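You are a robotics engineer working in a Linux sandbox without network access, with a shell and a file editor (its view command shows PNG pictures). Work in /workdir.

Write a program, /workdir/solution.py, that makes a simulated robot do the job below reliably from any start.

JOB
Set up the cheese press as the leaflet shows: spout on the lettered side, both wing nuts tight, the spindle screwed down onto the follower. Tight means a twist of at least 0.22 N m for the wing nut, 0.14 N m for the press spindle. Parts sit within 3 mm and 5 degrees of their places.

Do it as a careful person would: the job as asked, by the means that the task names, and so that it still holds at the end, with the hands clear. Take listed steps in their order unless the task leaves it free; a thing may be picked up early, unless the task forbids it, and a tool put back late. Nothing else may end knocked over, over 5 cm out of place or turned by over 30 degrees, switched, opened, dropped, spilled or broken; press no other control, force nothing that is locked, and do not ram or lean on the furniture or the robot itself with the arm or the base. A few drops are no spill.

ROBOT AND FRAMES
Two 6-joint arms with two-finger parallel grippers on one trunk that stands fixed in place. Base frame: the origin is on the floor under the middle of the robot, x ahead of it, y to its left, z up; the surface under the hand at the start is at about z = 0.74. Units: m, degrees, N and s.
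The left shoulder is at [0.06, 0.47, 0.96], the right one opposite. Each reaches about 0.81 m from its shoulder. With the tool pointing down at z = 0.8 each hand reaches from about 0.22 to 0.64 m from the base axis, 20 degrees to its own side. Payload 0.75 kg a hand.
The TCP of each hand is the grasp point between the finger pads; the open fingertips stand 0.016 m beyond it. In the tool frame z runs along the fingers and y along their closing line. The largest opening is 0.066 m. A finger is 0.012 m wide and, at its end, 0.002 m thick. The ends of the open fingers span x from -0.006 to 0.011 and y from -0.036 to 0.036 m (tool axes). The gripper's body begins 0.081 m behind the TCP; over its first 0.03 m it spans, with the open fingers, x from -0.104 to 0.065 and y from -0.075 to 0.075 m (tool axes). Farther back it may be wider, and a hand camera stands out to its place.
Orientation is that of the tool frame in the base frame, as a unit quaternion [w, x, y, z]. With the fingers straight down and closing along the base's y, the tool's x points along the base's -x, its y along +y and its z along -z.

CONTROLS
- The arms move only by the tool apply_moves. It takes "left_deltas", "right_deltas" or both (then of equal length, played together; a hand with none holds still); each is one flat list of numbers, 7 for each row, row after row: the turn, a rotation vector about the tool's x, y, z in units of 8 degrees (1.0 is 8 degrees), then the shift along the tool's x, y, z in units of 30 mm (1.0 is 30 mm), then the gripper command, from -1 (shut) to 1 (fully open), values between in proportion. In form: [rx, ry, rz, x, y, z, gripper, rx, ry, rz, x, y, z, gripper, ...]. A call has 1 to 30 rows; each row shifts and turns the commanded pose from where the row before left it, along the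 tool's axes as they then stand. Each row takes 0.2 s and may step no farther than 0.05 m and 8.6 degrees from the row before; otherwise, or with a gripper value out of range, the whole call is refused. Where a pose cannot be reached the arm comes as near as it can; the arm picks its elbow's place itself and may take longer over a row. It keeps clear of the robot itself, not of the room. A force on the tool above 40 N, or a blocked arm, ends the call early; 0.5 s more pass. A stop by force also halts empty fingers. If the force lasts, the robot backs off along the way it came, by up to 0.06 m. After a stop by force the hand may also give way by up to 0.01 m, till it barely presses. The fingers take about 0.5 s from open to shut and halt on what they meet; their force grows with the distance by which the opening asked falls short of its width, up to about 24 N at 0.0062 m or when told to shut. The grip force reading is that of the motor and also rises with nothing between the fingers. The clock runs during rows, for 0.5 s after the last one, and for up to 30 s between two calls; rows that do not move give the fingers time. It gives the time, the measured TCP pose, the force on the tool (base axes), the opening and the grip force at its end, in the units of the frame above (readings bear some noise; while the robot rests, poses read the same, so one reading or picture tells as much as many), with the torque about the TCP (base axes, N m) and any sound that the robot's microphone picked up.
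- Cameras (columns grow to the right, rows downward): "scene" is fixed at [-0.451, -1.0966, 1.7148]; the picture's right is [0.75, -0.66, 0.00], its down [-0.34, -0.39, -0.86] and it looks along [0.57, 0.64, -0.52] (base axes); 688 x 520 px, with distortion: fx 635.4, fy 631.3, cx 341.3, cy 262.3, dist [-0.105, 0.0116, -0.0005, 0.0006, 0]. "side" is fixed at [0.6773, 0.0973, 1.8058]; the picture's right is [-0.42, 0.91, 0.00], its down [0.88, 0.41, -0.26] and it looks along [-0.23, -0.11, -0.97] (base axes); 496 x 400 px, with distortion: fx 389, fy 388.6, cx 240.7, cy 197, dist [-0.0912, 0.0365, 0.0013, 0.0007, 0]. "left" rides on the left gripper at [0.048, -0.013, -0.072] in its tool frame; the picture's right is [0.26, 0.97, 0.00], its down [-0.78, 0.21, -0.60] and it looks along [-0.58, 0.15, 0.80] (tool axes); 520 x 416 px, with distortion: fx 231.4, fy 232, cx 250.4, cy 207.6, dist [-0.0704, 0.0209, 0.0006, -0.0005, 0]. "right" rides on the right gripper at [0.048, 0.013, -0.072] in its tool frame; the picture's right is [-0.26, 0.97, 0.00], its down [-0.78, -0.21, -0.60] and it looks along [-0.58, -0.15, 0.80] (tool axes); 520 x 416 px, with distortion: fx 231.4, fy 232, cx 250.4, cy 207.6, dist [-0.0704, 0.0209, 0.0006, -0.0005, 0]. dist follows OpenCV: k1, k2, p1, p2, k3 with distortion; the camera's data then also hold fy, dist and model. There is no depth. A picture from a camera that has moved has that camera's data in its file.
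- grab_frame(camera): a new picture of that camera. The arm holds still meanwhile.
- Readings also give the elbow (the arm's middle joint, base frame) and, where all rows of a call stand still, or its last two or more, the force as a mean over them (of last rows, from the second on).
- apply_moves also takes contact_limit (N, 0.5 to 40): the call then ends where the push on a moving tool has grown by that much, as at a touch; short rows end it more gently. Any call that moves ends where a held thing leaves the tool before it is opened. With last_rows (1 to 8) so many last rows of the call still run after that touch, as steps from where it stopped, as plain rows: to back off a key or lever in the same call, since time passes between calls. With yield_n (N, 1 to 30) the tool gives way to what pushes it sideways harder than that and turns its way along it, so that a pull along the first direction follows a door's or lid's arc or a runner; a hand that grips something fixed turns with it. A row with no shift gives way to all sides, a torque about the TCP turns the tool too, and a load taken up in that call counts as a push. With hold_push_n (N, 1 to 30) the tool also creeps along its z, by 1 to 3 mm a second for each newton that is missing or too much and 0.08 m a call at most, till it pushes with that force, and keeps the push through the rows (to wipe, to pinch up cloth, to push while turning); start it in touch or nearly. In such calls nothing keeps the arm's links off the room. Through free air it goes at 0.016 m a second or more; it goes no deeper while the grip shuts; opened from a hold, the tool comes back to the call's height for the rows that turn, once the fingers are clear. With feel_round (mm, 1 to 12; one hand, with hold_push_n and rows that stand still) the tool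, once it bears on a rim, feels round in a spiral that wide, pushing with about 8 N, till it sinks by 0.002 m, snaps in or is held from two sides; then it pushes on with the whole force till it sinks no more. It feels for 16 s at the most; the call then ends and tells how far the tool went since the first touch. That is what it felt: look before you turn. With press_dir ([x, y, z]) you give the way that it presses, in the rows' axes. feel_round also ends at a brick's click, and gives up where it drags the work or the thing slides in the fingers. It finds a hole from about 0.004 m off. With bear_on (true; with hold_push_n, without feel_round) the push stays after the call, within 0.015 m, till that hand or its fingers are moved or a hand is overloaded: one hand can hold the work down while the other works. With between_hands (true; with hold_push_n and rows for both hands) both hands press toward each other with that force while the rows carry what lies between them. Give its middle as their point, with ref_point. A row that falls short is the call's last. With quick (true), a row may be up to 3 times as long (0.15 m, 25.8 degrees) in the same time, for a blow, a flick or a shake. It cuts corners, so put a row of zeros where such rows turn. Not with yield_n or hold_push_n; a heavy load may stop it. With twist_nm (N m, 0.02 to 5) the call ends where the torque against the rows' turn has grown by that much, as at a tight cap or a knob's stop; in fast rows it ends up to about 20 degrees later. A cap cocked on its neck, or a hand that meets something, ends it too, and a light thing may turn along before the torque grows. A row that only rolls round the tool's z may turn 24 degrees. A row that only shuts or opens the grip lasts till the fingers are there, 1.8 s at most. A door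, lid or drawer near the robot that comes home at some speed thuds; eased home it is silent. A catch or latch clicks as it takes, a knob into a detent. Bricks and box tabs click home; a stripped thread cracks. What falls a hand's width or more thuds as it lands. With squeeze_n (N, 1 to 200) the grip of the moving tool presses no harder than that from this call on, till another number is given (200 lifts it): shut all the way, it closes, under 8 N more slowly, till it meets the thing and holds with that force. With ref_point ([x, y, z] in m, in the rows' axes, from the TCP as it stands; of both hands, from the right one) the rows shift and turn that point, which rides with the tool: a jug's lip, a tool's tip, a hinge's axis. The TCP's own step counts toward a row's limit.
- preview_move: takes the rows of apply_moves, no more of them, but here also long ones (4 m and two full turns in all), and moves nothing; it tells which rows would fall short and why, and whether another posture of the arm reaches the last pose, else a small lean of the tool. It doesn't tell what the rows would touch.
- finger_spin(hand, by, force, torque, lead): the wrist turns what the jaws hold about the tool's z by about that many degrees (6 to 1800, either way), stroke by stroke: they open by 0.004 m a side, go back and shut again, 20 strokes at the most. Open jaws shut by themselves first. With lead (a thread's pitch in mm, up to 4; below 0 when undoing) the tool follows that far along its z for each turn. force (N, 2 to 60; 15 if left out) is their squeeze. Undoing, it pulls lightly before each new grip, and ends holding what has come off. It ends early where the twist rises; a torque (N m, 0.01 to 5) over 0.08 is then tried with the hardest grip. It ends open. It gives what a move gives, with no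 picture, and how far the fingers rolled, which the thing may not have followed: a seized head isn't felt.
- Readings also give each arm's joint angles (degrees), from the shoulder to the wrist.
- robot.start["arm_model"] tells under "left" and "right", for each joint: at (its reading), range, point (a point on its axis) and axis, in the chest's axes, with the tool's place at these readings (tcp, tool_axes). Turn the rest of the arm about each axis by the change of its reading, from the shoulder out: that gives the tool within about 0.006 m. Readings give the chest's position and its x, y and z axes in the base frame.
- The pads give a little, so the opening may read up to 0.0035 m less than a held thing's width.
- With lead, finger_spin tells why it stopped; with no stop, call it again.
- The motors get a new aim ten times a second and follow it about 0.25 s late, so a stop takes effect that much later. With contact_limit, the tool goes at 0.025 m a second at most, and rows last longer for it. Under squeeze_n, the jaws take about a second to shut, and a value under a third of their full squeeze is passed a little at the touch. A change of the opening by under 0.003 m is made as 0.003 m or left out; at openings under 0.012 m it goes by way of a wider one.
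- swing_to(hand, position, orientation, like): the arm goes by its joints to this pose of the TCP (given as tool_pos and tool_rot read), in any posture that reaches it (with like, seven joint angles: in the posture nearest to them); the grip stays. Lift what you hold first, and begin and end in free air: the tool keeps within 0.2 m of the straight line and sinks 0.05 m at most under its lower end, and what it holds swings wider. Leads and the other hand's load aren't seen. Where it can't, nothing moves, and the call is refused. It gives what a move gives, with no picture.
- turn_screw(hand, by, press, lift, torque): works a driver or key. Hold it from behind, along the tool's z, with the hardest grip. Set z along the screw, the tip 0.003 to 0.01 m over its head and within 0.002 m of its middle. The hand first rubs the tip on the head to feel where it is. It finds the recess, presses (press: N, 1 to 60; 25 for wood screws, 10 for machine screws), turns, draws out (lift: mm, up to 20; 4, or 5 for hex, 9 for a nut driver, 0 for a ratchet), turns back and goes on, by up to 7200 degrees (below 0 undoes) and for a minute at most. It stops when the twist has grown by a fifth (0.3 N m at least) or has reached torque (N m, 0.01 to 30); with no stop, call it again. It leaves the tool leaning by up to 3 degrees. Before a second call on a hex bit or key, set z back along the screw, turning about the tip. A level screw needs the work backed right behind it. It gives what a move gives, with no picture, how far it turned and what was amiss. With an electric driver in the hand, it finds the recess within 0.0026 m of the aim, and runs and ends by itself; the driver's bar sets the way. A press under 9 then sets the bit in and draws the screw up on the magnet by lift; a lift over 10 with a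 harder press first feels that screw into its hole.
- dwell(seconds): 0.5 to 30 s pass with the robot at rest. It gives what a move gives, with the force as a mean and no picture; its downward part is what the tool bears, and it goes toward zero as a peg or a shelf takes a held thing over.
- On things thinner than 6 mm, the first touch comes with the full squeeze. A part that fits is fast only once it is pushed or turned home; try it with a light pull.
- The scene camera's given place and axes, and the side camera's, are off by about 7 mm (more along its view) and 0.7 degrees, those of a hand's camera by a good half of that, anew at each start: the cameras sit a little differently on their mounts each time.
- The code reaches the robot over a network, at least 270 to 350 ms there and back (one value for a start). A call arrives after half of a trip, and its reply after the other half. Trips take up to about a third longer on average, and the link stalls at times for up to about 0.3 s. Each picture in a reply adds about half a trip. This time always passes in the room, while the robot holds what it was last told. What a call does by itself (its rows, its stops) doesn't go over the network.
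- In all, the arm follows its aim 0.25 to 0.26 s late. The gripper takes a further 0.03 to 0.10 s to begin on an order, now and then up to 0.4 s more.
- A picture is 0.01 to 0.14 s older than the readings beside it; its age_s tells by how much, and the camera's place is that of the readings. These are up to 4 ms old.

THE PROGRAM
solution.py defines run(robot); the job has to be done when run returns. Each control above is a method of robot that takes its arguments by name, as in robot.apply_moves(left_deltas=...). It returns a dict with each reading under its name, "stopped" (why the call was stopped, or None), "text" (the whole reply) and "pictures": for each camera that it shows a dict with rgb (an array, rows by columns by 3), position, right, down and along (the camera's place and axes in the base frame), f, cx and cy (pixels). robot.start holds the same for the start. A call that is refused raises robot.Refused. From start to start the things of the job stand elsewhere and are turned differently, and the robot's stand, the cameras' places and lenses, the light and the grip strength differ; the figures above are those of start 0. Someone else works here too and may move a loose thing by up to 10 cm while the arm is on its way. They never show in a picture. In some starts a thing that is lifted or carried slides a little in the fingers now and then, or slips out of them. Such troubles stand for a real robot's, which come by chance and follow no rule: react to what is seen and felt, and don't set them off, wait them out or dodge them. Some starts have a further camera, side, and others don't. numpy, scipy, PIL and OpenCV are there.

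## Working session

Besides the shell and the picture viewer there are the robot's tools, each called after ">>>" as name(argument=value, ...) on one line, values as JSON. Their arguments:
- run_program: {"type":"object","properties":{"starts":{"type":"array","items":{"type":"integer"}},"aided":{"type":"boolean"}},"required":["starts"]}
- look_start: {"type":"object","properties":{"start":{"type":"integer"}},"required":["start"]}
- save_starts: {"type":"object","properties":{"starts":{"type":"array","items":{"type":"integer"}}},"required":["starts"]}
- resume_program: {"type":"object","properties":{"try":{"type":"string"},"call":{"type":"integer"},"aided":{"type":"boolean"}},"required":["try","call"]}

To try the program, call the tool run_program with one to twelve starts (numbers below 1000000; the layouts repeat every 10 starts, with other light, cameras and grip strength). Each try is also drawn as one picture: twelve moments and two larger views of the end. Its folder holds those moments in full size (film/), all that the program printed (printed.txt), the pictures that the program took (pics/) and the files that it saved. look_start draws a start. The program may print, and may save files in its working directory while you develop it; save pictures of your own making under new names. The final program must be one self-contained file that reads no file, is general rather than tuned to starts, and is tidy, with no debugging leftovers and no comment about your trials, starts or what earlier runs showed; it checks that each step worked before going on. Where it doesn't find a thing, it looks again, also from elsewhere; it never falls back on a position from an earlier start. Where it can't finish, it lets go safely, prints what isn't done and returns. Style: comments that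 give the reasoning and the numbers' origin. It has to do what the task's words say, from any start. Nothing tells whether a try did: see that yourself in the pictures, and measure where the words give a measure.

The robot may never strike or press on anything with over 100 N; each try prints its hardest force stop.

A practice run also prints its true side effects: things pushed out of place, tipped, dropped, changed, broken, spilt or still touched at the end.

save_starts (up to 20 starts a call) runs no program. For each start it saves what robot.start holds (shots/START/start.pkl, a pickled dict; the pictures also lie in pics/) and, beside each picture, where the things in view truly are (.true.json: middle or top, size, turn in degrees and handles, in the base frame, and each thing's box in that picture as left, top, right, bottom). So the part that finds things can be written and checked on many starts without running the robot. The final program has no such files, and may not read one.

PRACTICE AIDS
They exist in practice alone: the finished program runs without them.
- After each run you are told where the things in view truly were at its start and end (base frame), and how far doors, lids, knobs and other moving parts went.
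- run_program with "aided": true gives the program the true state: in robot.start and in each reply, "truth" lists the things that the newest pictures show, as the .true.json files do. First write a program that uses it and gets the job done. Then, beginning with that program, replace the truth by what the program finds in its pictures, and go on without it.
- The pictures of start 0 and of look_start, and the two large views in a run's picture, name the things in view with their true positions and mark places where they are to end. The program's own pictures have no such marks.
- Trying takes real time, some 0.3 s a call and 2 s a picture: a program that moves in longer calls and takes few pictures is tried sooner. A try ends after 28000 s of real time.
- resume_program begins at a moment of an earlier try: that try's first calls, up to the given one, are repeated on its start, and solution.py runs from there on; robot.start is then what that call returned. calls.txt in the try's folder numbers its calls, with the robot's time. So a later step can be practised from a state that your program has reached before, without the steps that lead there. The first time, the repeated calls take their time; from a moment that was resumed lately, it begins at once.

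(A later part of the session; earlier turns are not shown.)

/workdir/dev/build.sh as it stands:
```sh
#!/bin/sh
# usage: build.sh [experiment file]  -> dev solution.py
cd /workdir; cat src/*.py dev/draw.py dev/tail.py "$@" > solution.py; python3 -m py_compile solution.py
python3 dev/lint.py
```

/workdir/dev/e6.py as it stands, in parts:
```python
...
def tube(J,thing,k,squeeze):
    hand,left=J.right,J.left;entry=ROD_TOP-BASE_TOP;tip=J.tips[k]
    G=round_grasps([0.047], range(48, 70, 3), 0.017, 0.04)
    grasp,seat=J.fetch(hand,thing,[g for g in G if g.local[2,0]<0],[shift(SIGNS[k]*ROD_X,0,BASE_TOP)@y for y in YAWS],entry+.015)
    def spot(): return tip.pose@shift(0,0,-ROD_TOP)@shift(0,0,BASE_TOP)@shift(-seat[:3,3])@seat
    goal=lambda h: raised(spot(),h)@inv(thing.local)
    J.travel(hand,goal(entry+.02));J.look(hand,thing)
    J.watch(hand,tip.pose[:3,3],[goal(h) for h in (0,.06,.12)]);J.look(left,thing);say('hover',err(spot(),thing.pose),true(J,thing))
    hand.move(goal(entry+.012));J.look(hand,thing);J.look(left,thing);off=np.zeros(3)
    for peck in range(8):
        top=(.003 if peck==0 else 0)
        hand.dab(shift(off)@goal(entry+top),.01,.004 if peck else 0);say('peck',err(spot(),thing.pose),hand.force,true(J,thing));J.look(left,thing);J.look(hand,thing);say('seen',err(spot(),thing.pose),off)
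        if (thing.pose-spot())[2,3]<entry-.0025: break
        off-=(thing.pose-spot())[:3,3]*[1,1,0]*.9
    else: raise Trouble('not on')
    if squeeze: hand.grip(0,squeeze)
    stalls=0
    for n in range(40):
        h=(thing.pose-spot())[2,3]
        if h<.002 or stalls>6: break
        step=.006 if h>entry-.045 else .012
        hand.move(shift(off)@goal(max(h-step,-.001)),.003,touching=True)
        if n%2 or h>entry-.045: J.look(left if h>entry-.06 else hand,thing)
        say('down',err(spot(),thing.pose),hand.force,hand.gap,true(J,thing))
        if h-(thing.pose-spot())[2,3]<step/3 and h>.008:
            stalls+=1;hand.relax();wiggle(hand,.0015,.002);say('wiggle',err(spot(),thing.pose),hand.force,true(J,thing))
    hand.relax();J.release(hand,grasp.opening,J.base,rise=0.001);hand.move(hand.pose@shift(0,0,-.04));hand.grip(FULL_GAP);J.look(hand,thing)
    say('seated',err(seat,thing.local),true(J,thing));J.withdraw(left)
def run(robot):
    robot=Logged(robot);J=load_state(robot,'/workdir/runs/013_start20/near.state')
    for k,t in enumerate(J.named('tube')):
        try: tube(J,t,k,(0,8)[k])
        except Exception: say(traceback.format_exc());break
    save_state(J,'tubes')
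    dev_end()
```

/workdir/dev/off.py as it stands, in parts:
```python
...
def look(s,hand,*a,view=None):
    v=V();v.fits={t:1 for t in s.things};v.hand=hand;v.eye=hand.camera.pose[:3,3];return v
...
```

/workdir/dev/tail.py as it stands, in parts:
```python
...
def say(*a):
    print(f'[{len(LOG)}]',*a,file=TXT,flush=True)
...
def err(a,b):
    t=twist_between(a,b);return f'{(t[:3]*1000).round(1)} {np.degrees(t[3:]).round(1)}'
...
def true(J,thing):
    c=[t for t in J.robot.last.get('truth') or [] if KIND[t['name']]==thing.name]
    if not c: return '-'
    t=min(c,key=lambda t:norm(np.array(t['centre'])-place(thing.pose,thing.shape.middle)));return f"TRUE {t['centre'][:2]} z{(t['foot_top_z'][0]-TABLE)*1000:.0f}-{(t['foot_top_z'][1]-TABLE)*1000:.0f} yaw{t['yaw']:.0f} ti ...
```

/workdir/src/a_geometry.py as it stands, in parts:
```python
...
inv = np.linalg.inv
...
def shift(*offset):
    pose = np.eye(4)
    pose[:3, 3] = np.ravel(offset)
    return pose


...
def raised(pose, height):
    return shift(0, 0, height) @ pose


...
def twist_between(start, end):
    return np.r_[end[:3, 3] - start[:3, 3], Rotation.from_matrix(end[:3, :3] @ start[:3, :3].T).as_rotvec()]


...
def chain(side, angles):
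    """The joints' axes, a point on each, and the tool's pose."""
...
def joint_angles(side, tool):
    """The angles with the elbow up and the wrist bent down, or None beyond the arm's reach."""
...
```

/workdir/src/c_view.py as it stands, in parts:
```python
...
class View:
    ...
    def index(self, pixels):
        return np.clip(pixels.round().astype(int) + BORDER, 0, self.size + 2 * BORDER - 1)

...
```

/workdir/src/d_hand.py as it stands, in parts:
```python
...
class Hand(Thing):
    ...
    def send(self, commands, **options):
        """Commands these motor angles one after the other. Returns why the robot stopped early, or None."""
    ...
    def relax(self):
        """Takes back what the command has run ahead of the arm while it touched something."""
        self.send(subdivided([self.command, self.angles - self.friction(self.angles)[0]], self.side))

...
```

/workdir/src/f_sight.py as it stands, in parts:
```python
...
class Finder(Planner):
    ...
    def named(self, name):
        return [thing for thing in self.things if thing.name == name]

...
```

```bash
cd /workdir; cut -c1-150 runs/016_start20/dev.txt | grep -v "look" | head -90
```

```text
[0] TAKE tube right lean 51 [ 35.6084  43.0569  92.0429 -81.4836  32.6879 119.4524]
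[11] took 0.0169 [-0.3  0.  -1.3] [-0. -0.  0.]
[17] hover [  0.8  -0.4 195.1] [-1.  -1.8  0.6] TRUE [0.357, -0.034] z230-355 yaw-116 tilt3
[21] peck [ -0.    0.9 173.3] [0.2 0.1 0.1] [-0.3  1.3  1.6] TRUE [0.358, -0.034] z207-332 yaw-118 tilt0
[23] seen [  0.2   0.7 171.3] [-0.8  0.2  0.2] [0. 0. 0.]
[24] peck [  0.9   0.4 170.4] [ 0.4 -0.2  0.2] [-0.2  3.4  8.4] TRUE [0.358, -0.035] z205-330 yaw-118 tilt0
[26] seen [ -0.8   1.  169.6] [0.2 0.4 0.2] [-0.0002 -0.0006  0.    ]
[27] peck [  1.   -1.3 168.2] [ 0.4  0.  -0.1] [-0.4  1.   3.8] TRUE [0.36, -0.037] z203-328 yaw-119 tilt1
[29] seen [  1.2  -1.1 167. ] [ 0.2  0.1 -0. ] [ 0.0005 -0.0015  0.    ]
[31] down [  1.3  -1.6 165.5] [ 0.5 -0.3 -0.1] [-1.4 -1.4  6.6] 0.0166 TRUE [0.361, -0.038] z200-325 yaw-119 tilt2
[33] wiggle [  1.7  -1.8 165.4] [ 0.4 -0.2  0.1] [-1.2 -2.8  2.9] TRUE [0.362, -0.038] z200-325 yaw-118 tilt3
[35] down [  0.6  -0.5 165.1] [2.1 2.4 0.4] [-1.8 -0.5  7.7] 0.0166 TRUE [0.362, -0.037] z200-325 yaw-119 tilt3
[37] wiggle [  0.8  -0.8 164.9] [1.5 2.6 0.2] [-4.2 -4.4  3.2] TRUE [0.363, -0.037] z199-325 yaw-119 tilt3
[39] down [  0.4  -1.  164.8] [ 0.4 -0.3  0.3] [-1.1 -2.3  6.8] 0.0166 TRUE [0.359, -0.036] z200-325 yaw-119 tilt1
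[41] wiggle [  0.4  -1.  164.8] [ 0.1 -0.1  0.4] [-4.3 -4.1  3.1] TRUE [0.359, -0.035] z200-325 yaw-119 tilt1
[43] down [  0.6  -0.7 164.4] [ 0.4 -0.2  0.6] [-1.9 -0.6  9.7] 0.0166 TRUE [0.36, -0.035] z199-324 yaw-119 tilt1
[45] wiggle [  0.4  -1.2 164.4] [-0. -0.  1.] [-4.5 -7.5  1.4] TRUE [0.36, -0.035] z199-324 yaw-119 tilt2
[47] down [  0.3  -1.3 164.2] [ 0.4 -0.2 -0. ] [-3.3 -7.9  4.5] 0.0166 TRUE [0.36, -0.035] z199-324 yaw-120 tilt1
[49] wiggle [  0.2  -1.5 164.2] [-0.   0.   0.3] [ -6.1 -10.4   0.2] TRUE [0.36, -0.035] z199-324 yaw-120 tilt1
[51] down [  0.3  -1.4 164. ] [-0.  -0.1  0.5] [-3.2 -4.3  8. ] 0.0166 TRUE [0.36, -0.034] z199-324 yaw-120 tilt2
[53] wiggle [  0.7  -1.3 163.9] [-0.9  0.3  1.1] [-2.6 -3.2  3.4] TRUE [0.36, -0.033] z199-324 yaw-120 tilt3
[55] down [  0.5  -0.9 163.6] [-0.2  0.1  0.3] [-3.5 -4.8  8.8] 0.0166 TRUE [0.36, -0.034] z199-324 yaw-121 tilt2
[57] wiggle [  0.3  -1.4 163.6] [-0.8  0.4  0.6] [ -5.9 -13.1   0.8] TRUE [0.36, -0.034] z198-324 yaw-121 tilt2
[63] seated [ -0.9  -0.4 165.1] [-0.5 -2.3  0.5] TRUE [0.36, -0.034] z198-324 yaw-121 tilt2
[64] TAKE tube right lean 51 [ 33.8094  48.7438  79.7289 -59.5545  57.9944 120.6259]
[73] took 0.0166 [ 1.2 -0.  -0.9] [ 0. -0. -0.]
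[81] hover [  2.8   4.  192.6] [ 2.7 -0.5  0.5] TRUE [0.317, -0.219] z227-352 yaw81 tilt3
[85] peck [ -0.8   0.6 173.4] [0.1 0.  0.1] [ 1.4 -0.1  1.4] TRUE [0.316, -0.22] z207-332 yaw80 tilt1
[87] seen [  2.3  -1.4 169.9] [ 0.4  0.  -1.8] [0. 0. 0.]
[88] peck [ -4.5   4.  169. ] [0.4 0.4 0.2] [-1.3 -1.   5.9] TRUE [0.311, -0.215] z205-330 yaw82 tilt1
[90] seen [ -2.3   3.7 171. ] [-2.3 -1.5 -0.5] [-0.0021  0.0013  0.    ]
[91] peck [  0.   -1.3 168.6] [ 0.6  0.2 -0.4] [ 0.5 -1.1  6.1] TRUE [0.317, -0.223] z202-327 yaw82 tilt3
[93] seen [  2.   -2.  167.6] [ 3.   1.7 -0.6] [ 0.     -0.0021  0.    ]
[96] down [  0.9  -0.3 166.2] [-3.9  0.4 -1.6] [-1.6 -0.5  0.9] 0.0169 TRUE [0.317, -0.218] z201-326 yaw82 tilt3
[98] down [  0.4  -0.1 165.5] [-0.2 -1.7 -0.1] [-0.2  0.1  6.3] 0.0164 TRUE [0.314, -0.223] z200-325 yaw82 tilt2
[100] wiggle [ -0.2   0.1 164.7] [ 0.1 -1.7 -0. ] [-5.1 -0.1  0.2] TRUE [0.314, -0.224] z199-325 yaw81 tilt3
[102] down [  0.2  -0.6 164.6] [2.3 1.3 0.1] [-5.1 -1.   4.6] 0.0164 TRUE [0.317, -0.226] z198-325 yaw80 tilt5
[104] wiggle [  0.7  -0.3 163.6] [2.6 1.6 0.2] [-6.6 -0.8  1. ] TRUE [0.319, -0.227] z197-324 yaw80 tilt7
[106] down [ -0.1   0.3 164.8] [ 3.9  2.4 -0. ] [5.6 2.  3.6] 0.0161 TRUE [0.319, -0.228] z197-324 yaw79 tilt7
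[108] wiggle [ -0.    0.6 163.5] [ 3.9  2.5 -0.3] [-6.3 -1.7  0.8] TRUE [0.32, -0.229] z197-324 yaw79 tilt8
[110] down [  0.2  -0.2 163.8] [5.3 3.1 0.1] [4.2 1.4 2.9] 0.0159 TRUE [0.319, -0.229] z196-324 yaw79 tilt9
[112] wiggle [ -0.6   0.1 162.5] [5.6 3.4 0.2] [-5.9 -1.6 -0.5] TRUE [0.32, -0.231] z196-323 yaw80 tilt11
[114] down [  0.5  -1.6 161.9] [ 5.2  2.4 -0.4] [-0.8 -0.8  3.8] 0.0156 TRUE [0.319, -0.229] z196-323 yaw80 tilt8
[116] wiggle [  0.1  -0.8 161.3] [ 5.5  2.5 -0.2] [-6.1 -3.   0. ] TRUE [0.319, -0.229] z196-323 yaw80 tilt8
[118] down [  1.5  -2.4 160.4] [ 0.1 -3.9  1.3] [ 0.7 -1.3  3.2] 0.0153 TRUE [0.317, -0.222] z197-322 yaw79 tilt2
[120] wiggle [  0.7  -1.5 159. ] [ 0.4 -3.9  1.1] [-5.  -2.4  1.6] TRUE [0.316, -0.222] z197-322 yaw79 tilt1
[122] down [  2.   -6.2 156.1] [ 1.1 -0.3  0.3] [-6.  -1.7  2.9] 0.0151 TRUE [0.319, -0.219] z196-322 yaw78 tilt4
[124] down [ -0.8  -1.9 150.4] [0.7 1.  0.6] [-4.1 -3.9  5.3] 0.0143 TRUE [0.319, -0.214] z195-321 yaw76 tilt8
[126] down [ -2.   -0.7 143. ] [0.  0.2 0. ] [-1.3 -0.6  5.4] 0.0135 TRUE [0.318, -0.213] z195-321 yaw76 tilt9
[128] down [ -2.8  -0.7 138.2] [0.  0.2 0.4] [-2.  -0.6  7.2] 0.0135 TRUE [0.317, -0.213] z195-321 yaw76 tilt9
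[130] down [ -4.1  -0.5 131.1] [ 0.   0.9 -0. ] [-5.5 -1.7  6.5] 0.013 TRUE [0.318, -0.212] z195-321 yaw76 tilt9
[132] down [ -5.7  -1.1 124.3] [-0.1  0.9 -0.3] [-7.6 -1.   5.4] 0.013 TRUE [0.317, -0.213] z194-321 yaw76 tilt9
[134] down [ -4.1  -1.5 117.9] [ 0.5  0.6 -0.2] [-13.1  -8.2  21.3] 0.013 TRUE [0.311, -0.215] z194-321 yaw81 tilt7
[135] STOPPED apply_moves stopped in row 6 (right hand): the force on the tool passed its limit at 41 N (the readings are from after the stop); the co
[135] down [ -4.   -1.5 115.9] [ 0.5  0.7 -0. ] [-3.9 -3.2  1.6] 0.0138 TRUE [0.312, -0.215] z191-318 yaw81 tilt7
[137] wiggle [ -4.5  -1.7 115.6] [ 0.6  1.  -0.7] [-8.5 -5.3  6.1] TRUE [0.312, -0.215] z191-318 yaw80 tilt7
[143] seated [  3.2  -4.2 115.3] [-1.2  0.3 -0.7] TRUE [0.312, -0.215] z191-318 yaw80 tilt7
[145] CHECKPOINT tubes call 145
[145] end 386 s real 21 cpu
```

```bash
cd /workdir; python3 - <<'E'
s=open('dev/e6.py').read()
a=s.index("    if squeeze:");b=s.index("    hand.relax();J.release")
s=s[:a]+'''    local=thing.local;extra=0;hz=(thing.pose-spot())[2,3]
    def tool(h): return raised(spot(),h)@inv(local)
    def report(tag): say(tag,'tube',err(spot(),thing.pose),'hand',(twist_between(tool(0),hand.pose)[:3]*1000).round(1),hand.force,hand.gap,true(J,thing))
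    def nudge(d):
        c=chain(hand.side,hand.command)[2];hand.send([joint_angles(hand.side,shift(d*k/3)@c) for k in (1,2,3,3)])
    for n in range(26):
        e=twist_between(tool(0),hand.pose)[:3]*[1,1,0]
        nudge(-1.5*e+[0,0,-.004 if hand.force[2]<20 else 0])
        if n%4==3: J.look(left,thing)
        report('push')
    for n in range(9):
        e=twist_between(tool(0),hand.pose)[:3]*[1,1,0]
        nudge(-e+[0,0,.005]);report('pull')
    for n in range(14):
        e=twist_between(tool(0),hand.pose)[:3]*[1,1,0]
        nudge(-1.5*e+[0,0,-.007 if hand.force[2]<20 else 0]);report('push')
'''+s[b:]
s=s.replace("for k,t in enumerate(J.named('tube')):","for k,t in enumerate(J.named('tube')[:1]):")
open('dev/e7.py','w').write(s)
E
sh dev/build.sh dev/e7.py; python3 dev/off.py 300
```

```text
-0.1 21.2] [0 0 0] 0.017 -
[60] push tube [-0.2 -0.8 14.2] [-0.8  0.2  0.7] hand [ 0.  -0.1 14.2] [0 0 0] 0.017 -
[61] push tube [-0.2 -0.8  7.2] [-0.8  0.2  0.7] hand [ 0.  -0.1  7.2] [0 0 0] 0.017 -
[66] seated [0.8 0.1 7.3] [-0.  -0.8  0.7] -
[67] CHECKPOINT tubes call 67
[67] end 3 s real 3 cpu
```

>>> resume_program(try="013_start20", call=553, aided=true)

```text
start 20: the program ran to its end; ended at 1251 s after 89 calls; force stops 0; side effects: none; picture: runs/017_start20/film.png
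truly, at the start (base frame, m): cheese press base middle [0.55, 0.002, 0.843], turned -94.0 degrees; whey tray middle [0.504, 0.221, 0.75], turned -88.0 degrees; cheese mold middle [0.46, 0.389, 0.782], turned 69.0 degrees; wooden follower middle [0.605, 0.375, 0.762], turned -88.0 degrees; crossbar middle [0.355, 0.015, 0.75], turned 49.0 degrees; pillar tube middle [0.585, -0.22, 0.812], turned -90.0 degrees; press washer middle [0.473, -0.22, 0.762], turned -90.0 degrees; pillar tube middle [0.585, -0.29, 0.812], turned -90.0 degrees; press washer middle [0.473, -0.29, 0.762], turned -90.0 degrees; wing nut middle [0.663, -0.318, 0.749], turned -20.0 degrees; wing nut middle [0.4, -0.378, 0.749], turned 153.0 degrees; press spindle middle [0.639, -0.195, 0.772], turned -65.0 degrees; press parts board middle [0.53, -0.3, 0.762], turned -90.0 degrees
truly, at the end (base frame, m): cheese press base middle [0.341, -0.132, 0.843], turned -104.0 degrees; whey tray middle [0.32, -0.125, 0.785], turned -104.0 degrees; cheese mold middle [0.341, -0.131, 0.821], turned 52.0 degrees; wooden follower middle [0.342, -0.13, 0.859], turned 60.0 degrees; crossbar middle [0.534, -0.532, 0.75], turned 0.0 degrees; pillar tube middle [0.364, -0.04, 0.982], turned -115.0 degrees; press washer middle [0.472, -0.221, 0.762], turned -90.0 degrees; pillar tube middle [0.584, -0.291, 0.812], turned -90.0 degrees; press washer middle [0.472, -0.291, 0.762], turned -90.0 degrees; wing nut middle [0.663, -0.318, 0.749], turned -20.0 degrees; wing nut middle [0.4, -0.378, 0.749], turned 153.0 degrees; press spindle middle [0.66, -0.139, 0.754], turned -162.0 degrees; press parts board middle [0.529, -0.301, 0.762], turned -90.0 degrees
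```

```bash
cd /workdir; cut -c1-160 runs/017_start20/dev.txt | grep -v "look" | sed -E 's/ +/ /g' | head -90
```

```text
[0] TAKE tube right lean 51 [ 35.6084 43.0569 92.0429 -81.4836 32.6879 119.4524]
[12] took 0.0179 [-0.7 0. 0.2] [ 0. 0. -0.]
[18] hover [ 0.8 -0.2 196. ] [-0.6 -1.2 0.4] TRUE [0.358, -0.035] z231-356 yaw-112 tilt2
[22] peck [ 1.3 0.5 175.3] [ 0.2 -0.1 -0.1] [-0.3 0. 1.2] TRUE [0.36, -0.035] z209-334 yaw-113 tilt0
[24] seen [ 1.2 0.2 173.5] [-0.1 -0.1 0.5] [0. 0. 0.]
[25] peck [ -0.5 -0.2 168.9] [-0.1 -0.2 -0. ] [0.6 1.4 5.2] TRUE [0.357, -0.035] z203-328 yaw-113 tilt1
[27] seen [ -0.3 -0.3 167. ] [-0.5 -0.4 0.1] [-0.0011 -0.0002 0. ]
[28] push tube [ 0.5 -0.2 166.7] [-0.4 -0.7 0.4] hand [ -0.1 0.2 166.7] [0.8 1.7 5.9] 0.0174 TRUE [0.358, -0.035] z201-326 yaw-114 tilt1
[29] push tube [ 1.5 -0. 165. ] [-0.3 -1. 0.5] hand [ 0.6 0.3 165. ] [1.1 1.9 8.9] 0.0174 TRUE [0.359, -0.034] z200-325 yaw-116 tilt2
[30] push tube [ 2.9 -0.6 162.1] [-0.2 -1.4 0.3] hand [ 1.7 -0.4 162.1] [ 2.2 5.3 11.8] 0.0172 TRUE [0.359, -0.035] z197-323 yaw-117 tilt2
[32] push tube [ 1. 0.1 159.8] [-0.9 -0.7 0.6] hand [ 1.3 -0.8 158.2] [ 2.3 6.4 11.8] 0.0169 TRUE [0.358, -0.035] z194-319 yaw-117 tilt2
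[33] push tube [ -0.8 0.9 157.9] [-0.6 -0.9 0.5] hand [ -0.6 -0.2 156.2] [ 0.8 1.9 10. ] 0.0166 TRUE [0.354, -0.033] z192-318 yaw-117 tilt6
[34] push tube [ -0.9 1.5 157.4] [-0.6 -0.8 0.7] hand [ -0.6 0.3 155.8] [-0.5 0.8 12. ] 0.0166 TRUE [0.354, -0.032] z192-318 yaw-118 tilt7
[35] push tube [ -0.6 1.9 155.8] [-0.6 -0.8 1. ] hand [ -0.3 0.8 154.2] [-0.1 -0.1 14.3] 0.0166 TRUE [0.353, -0.031] z191-317 yaw-119 tilt8
[37] push tube [ 1.4 0.6 157.3] [-3.5 -4.1 1. ] hand [ 1.1 -0.3 150.4] [ 0.6 2.2 15.3] 0.0161 TRUE [0.353, -0.032] z190-317 yaw-118 tilt8
[38] push tube [ 2.3 0.3 155.3] [-3.3 -4.5 0.9] hand [ 1.8 -0.8 148.4] [ 0.9 2.6 16.1] 0.0159 TRUE [0.353, -0.032] z190-317 yaw-118 tilt8
[39] push tube [ 2.1 -0.1 154.3] [-3. -4.6 0.5] hand [ 1.5 -1.4 147.4] [ 0.7 -0.2 17.1] 0.0159 TRUE [0.353, -0.032] z190-317 yaw-118 tilt8
[40] push tube [ 3.2 -0.5 148.5] [-3.3 -4.7 0.3] hand [ 2.5 -1.7 141.7] [-1.3 -8. 15.9] 0.0159 TRUE [0.353, -0.032] z190-316 yaw-118 tilt8
[42] push tube [ 1.7 -0.5 156.8] [-4.3 -6.9 -0.1] hand [ 2.6 -2. 137.5] [ -1.2 -10.5 15.4] 0.0159 TRUE [0.353, -0.032] z190-316 yaw-118 tilt8
[43] push tube [ 1.7 -0.9 152.9] [-4.5 -7. -0.5] hand [ 2.5 -2.2 133.7] [ 0.6 -12.2 14.3] 0.0161 TRUE [0.352, -0.032] z190-316 yaw-118 tilt8
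[44] push tube [ 2. -0.9 148.9] [-4.9 -6.9 -1.2] hand [ 2.7 -2.1 129.7] [ -0.5 -15.7 15.8] 0.0161 TRUE [0.352, -0.033] z190-316 yaw-118 tilt8
[45] push tube [ 2.2 -0.6 140.8] [-5.1 -6.8 -1.8] hand [ 3. -1.8 121.6] [ 0.9 -15.6 12.6] 0.0161 TRUE [0.357, -0.036] z187-312 yaw-113 tilt2
[47] push tube [ 1.9 -0.4 139.7] [-5.2 -6.8 -2.1] hand [ 2.6 -1.5 120.4] [ 2.1 -14.8 13.8] 0.0161 TRUE [0.357, -0.036] z186-311 yaw-113 tilt2
[48] push tube [ 1.7 -0.5 133.4] [-5.2 -6.9 -2.7] hand [ 2.4 -1.6 114.1] [ 4.8 -14.3 12.1] 0.0161 TRUE [0.358, -0.036] z180-305 yaw-113 tilt1
[49] push tube [ 1.8 0.8 131.3] [-4.9 -7.1 -3.2] hand [ 2.3 -0.5 112. ] [ 4.4 -15.9 14.7] 0.0161 TRUE [0.358, -0.035] z180-305 yaw-113 tilt1
[50] push tube [ 1.3 1. 130. ] [-4.9 -7.2 -3.3] hand [ 1.9 -0.3 110.7] [ 6.6 -11.6 15.8] 0.0161 TRUE [0.358, -0.035] z179-304 yaw-113 tilt1
[52] push tube [ 1.4 1.3 127.4] [-4.5 -7.5 -4. ] hand [ 1.8 -0.2 108.2] [ 6.5 -9.5 16.3] 0.0164 TRUE [0.358, -0.035] z179-304 yaw-113 tilt1
[53] push tube [ -0.8 3.2 120.3] [-4.2 -7.6 -4.1] hand [ -0.6 1.5 101.1] [ 8.3 -5.8 12.4] 0.0159 TRUE [0.358, -0.035] z179-304 yaw-112 tilt1
[54] push tube [ -2.8 4.4 115.3] [-3.9 -7.5 -3.6] hand [-2.5 2.5 96. ] [ 9.8 -1.6 12.1] 0.0156 TRUE [0.358, -0.034] z179-304 yaw-111 tilt0
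[55] push tube [ -6.2 6.3 107.5] [-3.8 -7.4 -2.3] hand [-5.8 4.4 88.2] [10.9 5.1 8.2] 0.0143 TRUE [0.358, -0.034] z180-304 yaw-108 tilt0
[57] push tube [-11. 7.2 101.5] [-4.7 -6.8 0.4] hand [-10.1 6. 82.2] [10.1 9.5 11.8] 0.0078 TRUE [0.358, -0.035] z179-304 yaw-112 tilt1
[58] push tube [-11.2 6.9 101.1] [-4.3 -6.6 1.7] hand [-10.1 5.6 81.9] [ 4. 6.9 13.6] 0.0078 TRUE [0.358, -0.035] z179-304 yaw-112 tilt1
[59] push tube [-10.9 6.3 99.3] [-4.3 -6.5 3.6] hand [-9.7 5.1 80. ] [-3.1 3.3 17.6] 0.0078 TRUE [0.358, -0.035] z179-304 yaw-112 tilt1
[60] pull tube [-10.9 6.1 99.3] [-4.3 -6.3 3.8] hand [-9.6 5. 80. ] [-6.7 3.9 15.9] 0.0078 TRUE [0.358, -0.035] z179-304 yaw-112 tilt1
[61] pull tube [-11. 5.8 99.4] [-4.3 -5.9 4.6] hand [-9.4 4.7 80. ] [-9.6 1.9 11.6] 0.0078 TRUE [0.358, -0.035] z179-304 yaw-112 tilt1
[62] pull tube [-10.7 5.6 99.5] [-4.2 -5.4 5. ] hand [-8.8 4.5 80.2] [-12.6 4.4 11.6] 0.0078 TRUE [0.359, -0.035] z180-305 yaw-112 tilt1
[63] pull tube [ -6.9 4.6 101.1] [-4.3 -4.9 5.5] hand [-4.7 3.6 81.7] [-13.1 2.5 7.9] 0.0078 TRUE [0.364, -0.036] z181-306 yaw-112 tilt1
[64] pull tube [ 26.8 -15.4 99.7] [-3.7 -4.6 2.2] hand [ 29.1 -16.9 80.3] [ 1.5 8.8 -3. ] 0.0075 TRUE [0.396, -0.056] z180-304 yaw-123 tilt0
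[65] pull tube [ 8.4 -11.9 100.3] [-4.2 -4.3 0.4] hand [ 10.7 -13.4 80.9] [ 0.1 -8. -8.4] 0.0078 TRUE [0.378, -0.054] z180-304 yaw-118 tilt0
[66] pull tube [ -1.1 -3.7 100.5] [-4.5 -3.9 -1.1] hand [ 1.3 -5.1 81.1] [ -2.7 -13.9 -12.1] 0.0078 TRUE [0.368, -0.046] z180-304 yaw-115 tilt0
[67] pull tube [ -4.3 3. 104.3] [-4.3 -4. -1. ] hand [-2. 1.4 84.9] [ -3.6 -14.3 -13.8] 0.0081 TRUE [0.365, -0.04] z183-308 yaw-115 tilt1
[68] pull tube [ -4.5 3.2 105.3] [-4.4 -3.9 -1.1] hand [-2.1 1.7 85.9] [ -3.5 -10. -13.6] 0.0081 TRUE [0.365, -0.041] z184-309 yaw-115 tilt1
[69] push tube [ -2.4 4.7 103.7] [-3.9 -3.8 -0.6] hand [ 0.1 3. 84.2] [ 1.3 4.7 -9.5] 0.0078 TRUE [0.367, -0.038] z182-307 yaw-116 tilt1
[70] push tube [ -2.2 6.4 100.7] [-4.5 -5. 1.5] hand [-0.2 5.2 81.4] [ 6.3 15.9 -3.2] 0.0078 TRUE [0.367, -0.035] z180-304 yaw-115 tilt0
[71] push tube [ -3.9 5.2 100.4] [-4.1 -5.5 3.2] hand [-2.1 3.9 81.1] [ 7.2 20.9 -0.3] 0.0078 TRUE [0.366, -0.036] z180-304 yaw-115 tilt0
[72] push tube [ -4. 4.6 100.4] [-3.8 -5.7 4.7] hand [-2.2 3.2 81. ] [ 7.3 22. 4.2] 0.0078 TRUE [0.366, -0.036] z180-304 yaw-115 tilt0
[73] push tube [ -3.8 4.3 100.3] [-3.7 -6. 5.5] hand [-2.2 2.9 80.9] [ 4.5 20.1 8.5] 0.0078 TRUE [0.366, -0.036] z180-304 yaw-115 tilt0
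[74] push tube [-3.4 4.4 99.6] [-3.4 -6.4 6.6] hand [-2. 2.9 80.3] [ 3.6 20.5 12.4] 0.0078 TRUE [0.366, -0.036] z180-304 yaw-115 tilt0
[75] push tube [-2.3 3.4 95.2] [-3. -6.9 6.8] hand [-1.1 1.7 75.9] [ 3.4 21. 12.7] 0.0078 TRUE [0.365, -0.036] z180-304 yaw-115 tilt0
[76] push tube [-1.3 3.3 91.6] [-2.2 -7.2 6.9] hand [-0.1 1.2 72.2] [ 2.5 18.6 13.7] 0.0081 TRUE [0.365, -0.036] z180-304 yaw-115 tilt0
[77] push tube [ 0.4 3.1 86.9] [-1.6 -7.3 6.5] hand [ 1.5 0.7 67.5] [ 3.8 17.8 14.3] 0.0078 TRUE [0.365, -0.037] z180-304 yaw-115 tilt0
[78] push tube [ 1.6 2.5 81.9] [-1.1 -7.8 6.1] hand [ 2.4 -0.2 62.5] [ 3.8 19.2 14.5] 0.0078 TRUE [0.366, -0.037] z180-304 yaw-115 tilt0
[79] push tube [ 2.1 2.3 77.4] [-0.5 -8.2 5.8] hand [ 2.7 -0.7 58. ] [ 5.9 20.2 14.4] 0.0078 TRUE [0.366, -0.037] z180-304 yaw-115 tilt0
[80] push tube [ 2.7 2. 70.8] [-0.3 -8.5 5.3] hand [ 3.1 -1.2 51.3] [ 7.1 20.5 14.9] 0.0078 TRUE [0.366, -0.037] z180-304 yaw-115 tilt1
[81] push tube [ 2.1 0.5 63.8] [-0.3 -8.4 4.7] hand [ 2.6 -2.7 44.3] [ 9. 19.1 15.3] 0.0078 TRUE [0.365, -0.039] z180-304 yaw-115 tilt1
[82] push tube [ 1.1 -1.1 52.3] [-1.1 -8.2 4.5] hand [ 1.6 -4. 33. ] [ 6.4 10.3 13.9] 0.0078 TRUE [0.364, -0.04] z180-304 yaw-115 tilt1
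[88] seated [ 0.4 1.4 52.8] [8.1 0.8 4.6] TRUE [0.364, -0.04] z180-304 yaw-115 tilt1
[89] CHECKPOINT tubes call 89
[89] end 193 s real 10 cpu
```

```bash
cd /workdir; wc -l src/* dev/*.py; ls runs | tail -20
```

```text
   130 src/a_geometry.py
   261 src/b_shapes.py
   265 src/c_view.py
   184 src/d_hand.py
   163 src/e_find.py
   100 src/f_scene.py
   237 src/f_sight.py
    76 src/g_skills.py
    95 src/h_drag.py
    28 src/i_parts.py
   162 src/j_job.py
    27 dev/b1.py
    15 dev/calls.py
    20 dev/d1.py
    14 dev/d2.py
    19 dev/d3.py
    14 dev/d4.py
    70 dev/devlib.py
    14 dev/draw.py
    16 dev/e1.py
    19 dev/e2.py
    25 dev/e3.py
    18 dev/e4.py
    23 dev/e5.py
    38 dev/e6.py
    43 dev/e7.py
    19 dev/f1.py
    33 dev/f2.py
    14 dev/f3.py
    17 dev/f4.py
    15 dev/g1.py
    15 dev/l1.py
     9 dev/lag.py
    18 dev/lint.py
    21 dev/m1.py
    22 dev/m2.py
    36 dev/m3.py
    39 dev/m4.py
    62 dev/m5.py
    38 dev/m6.py
    14 dev/mont.py
    31 dev/n1.py
     8 dev/n2.py
    33 dev/off.py
     6 dev/om.py
    22 dev/replay010.py
    16 dev/t1.py
    19 dev/t2.py
    22 dev/t3.py
    43 dev/t4.py
    16 dev/t5.py
    15 dev/t6.py
    14 dev/t7.py
    17 dev/t8.py
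    68 dev/tail.py
    12 dev/tr.py
    10 dev/tt.py
    39 dev/x1.py
    28 dev/x2.py
    17 dev/x3.py
    25 dev/x4.py
    64 dev/x_lib.py
   151 dev/x_vis.py
    12 dev/zoom.py
  3136 total
011_start4
011_start6
012_start0
012_start1
012_start4
012_start6
013_start20
013_start21
013_start22
013_start23
013_start24
013_start25
013_start26
013_start27
013_start28
013_start29
014_start20
015_start20
016_start20
017_start20
```

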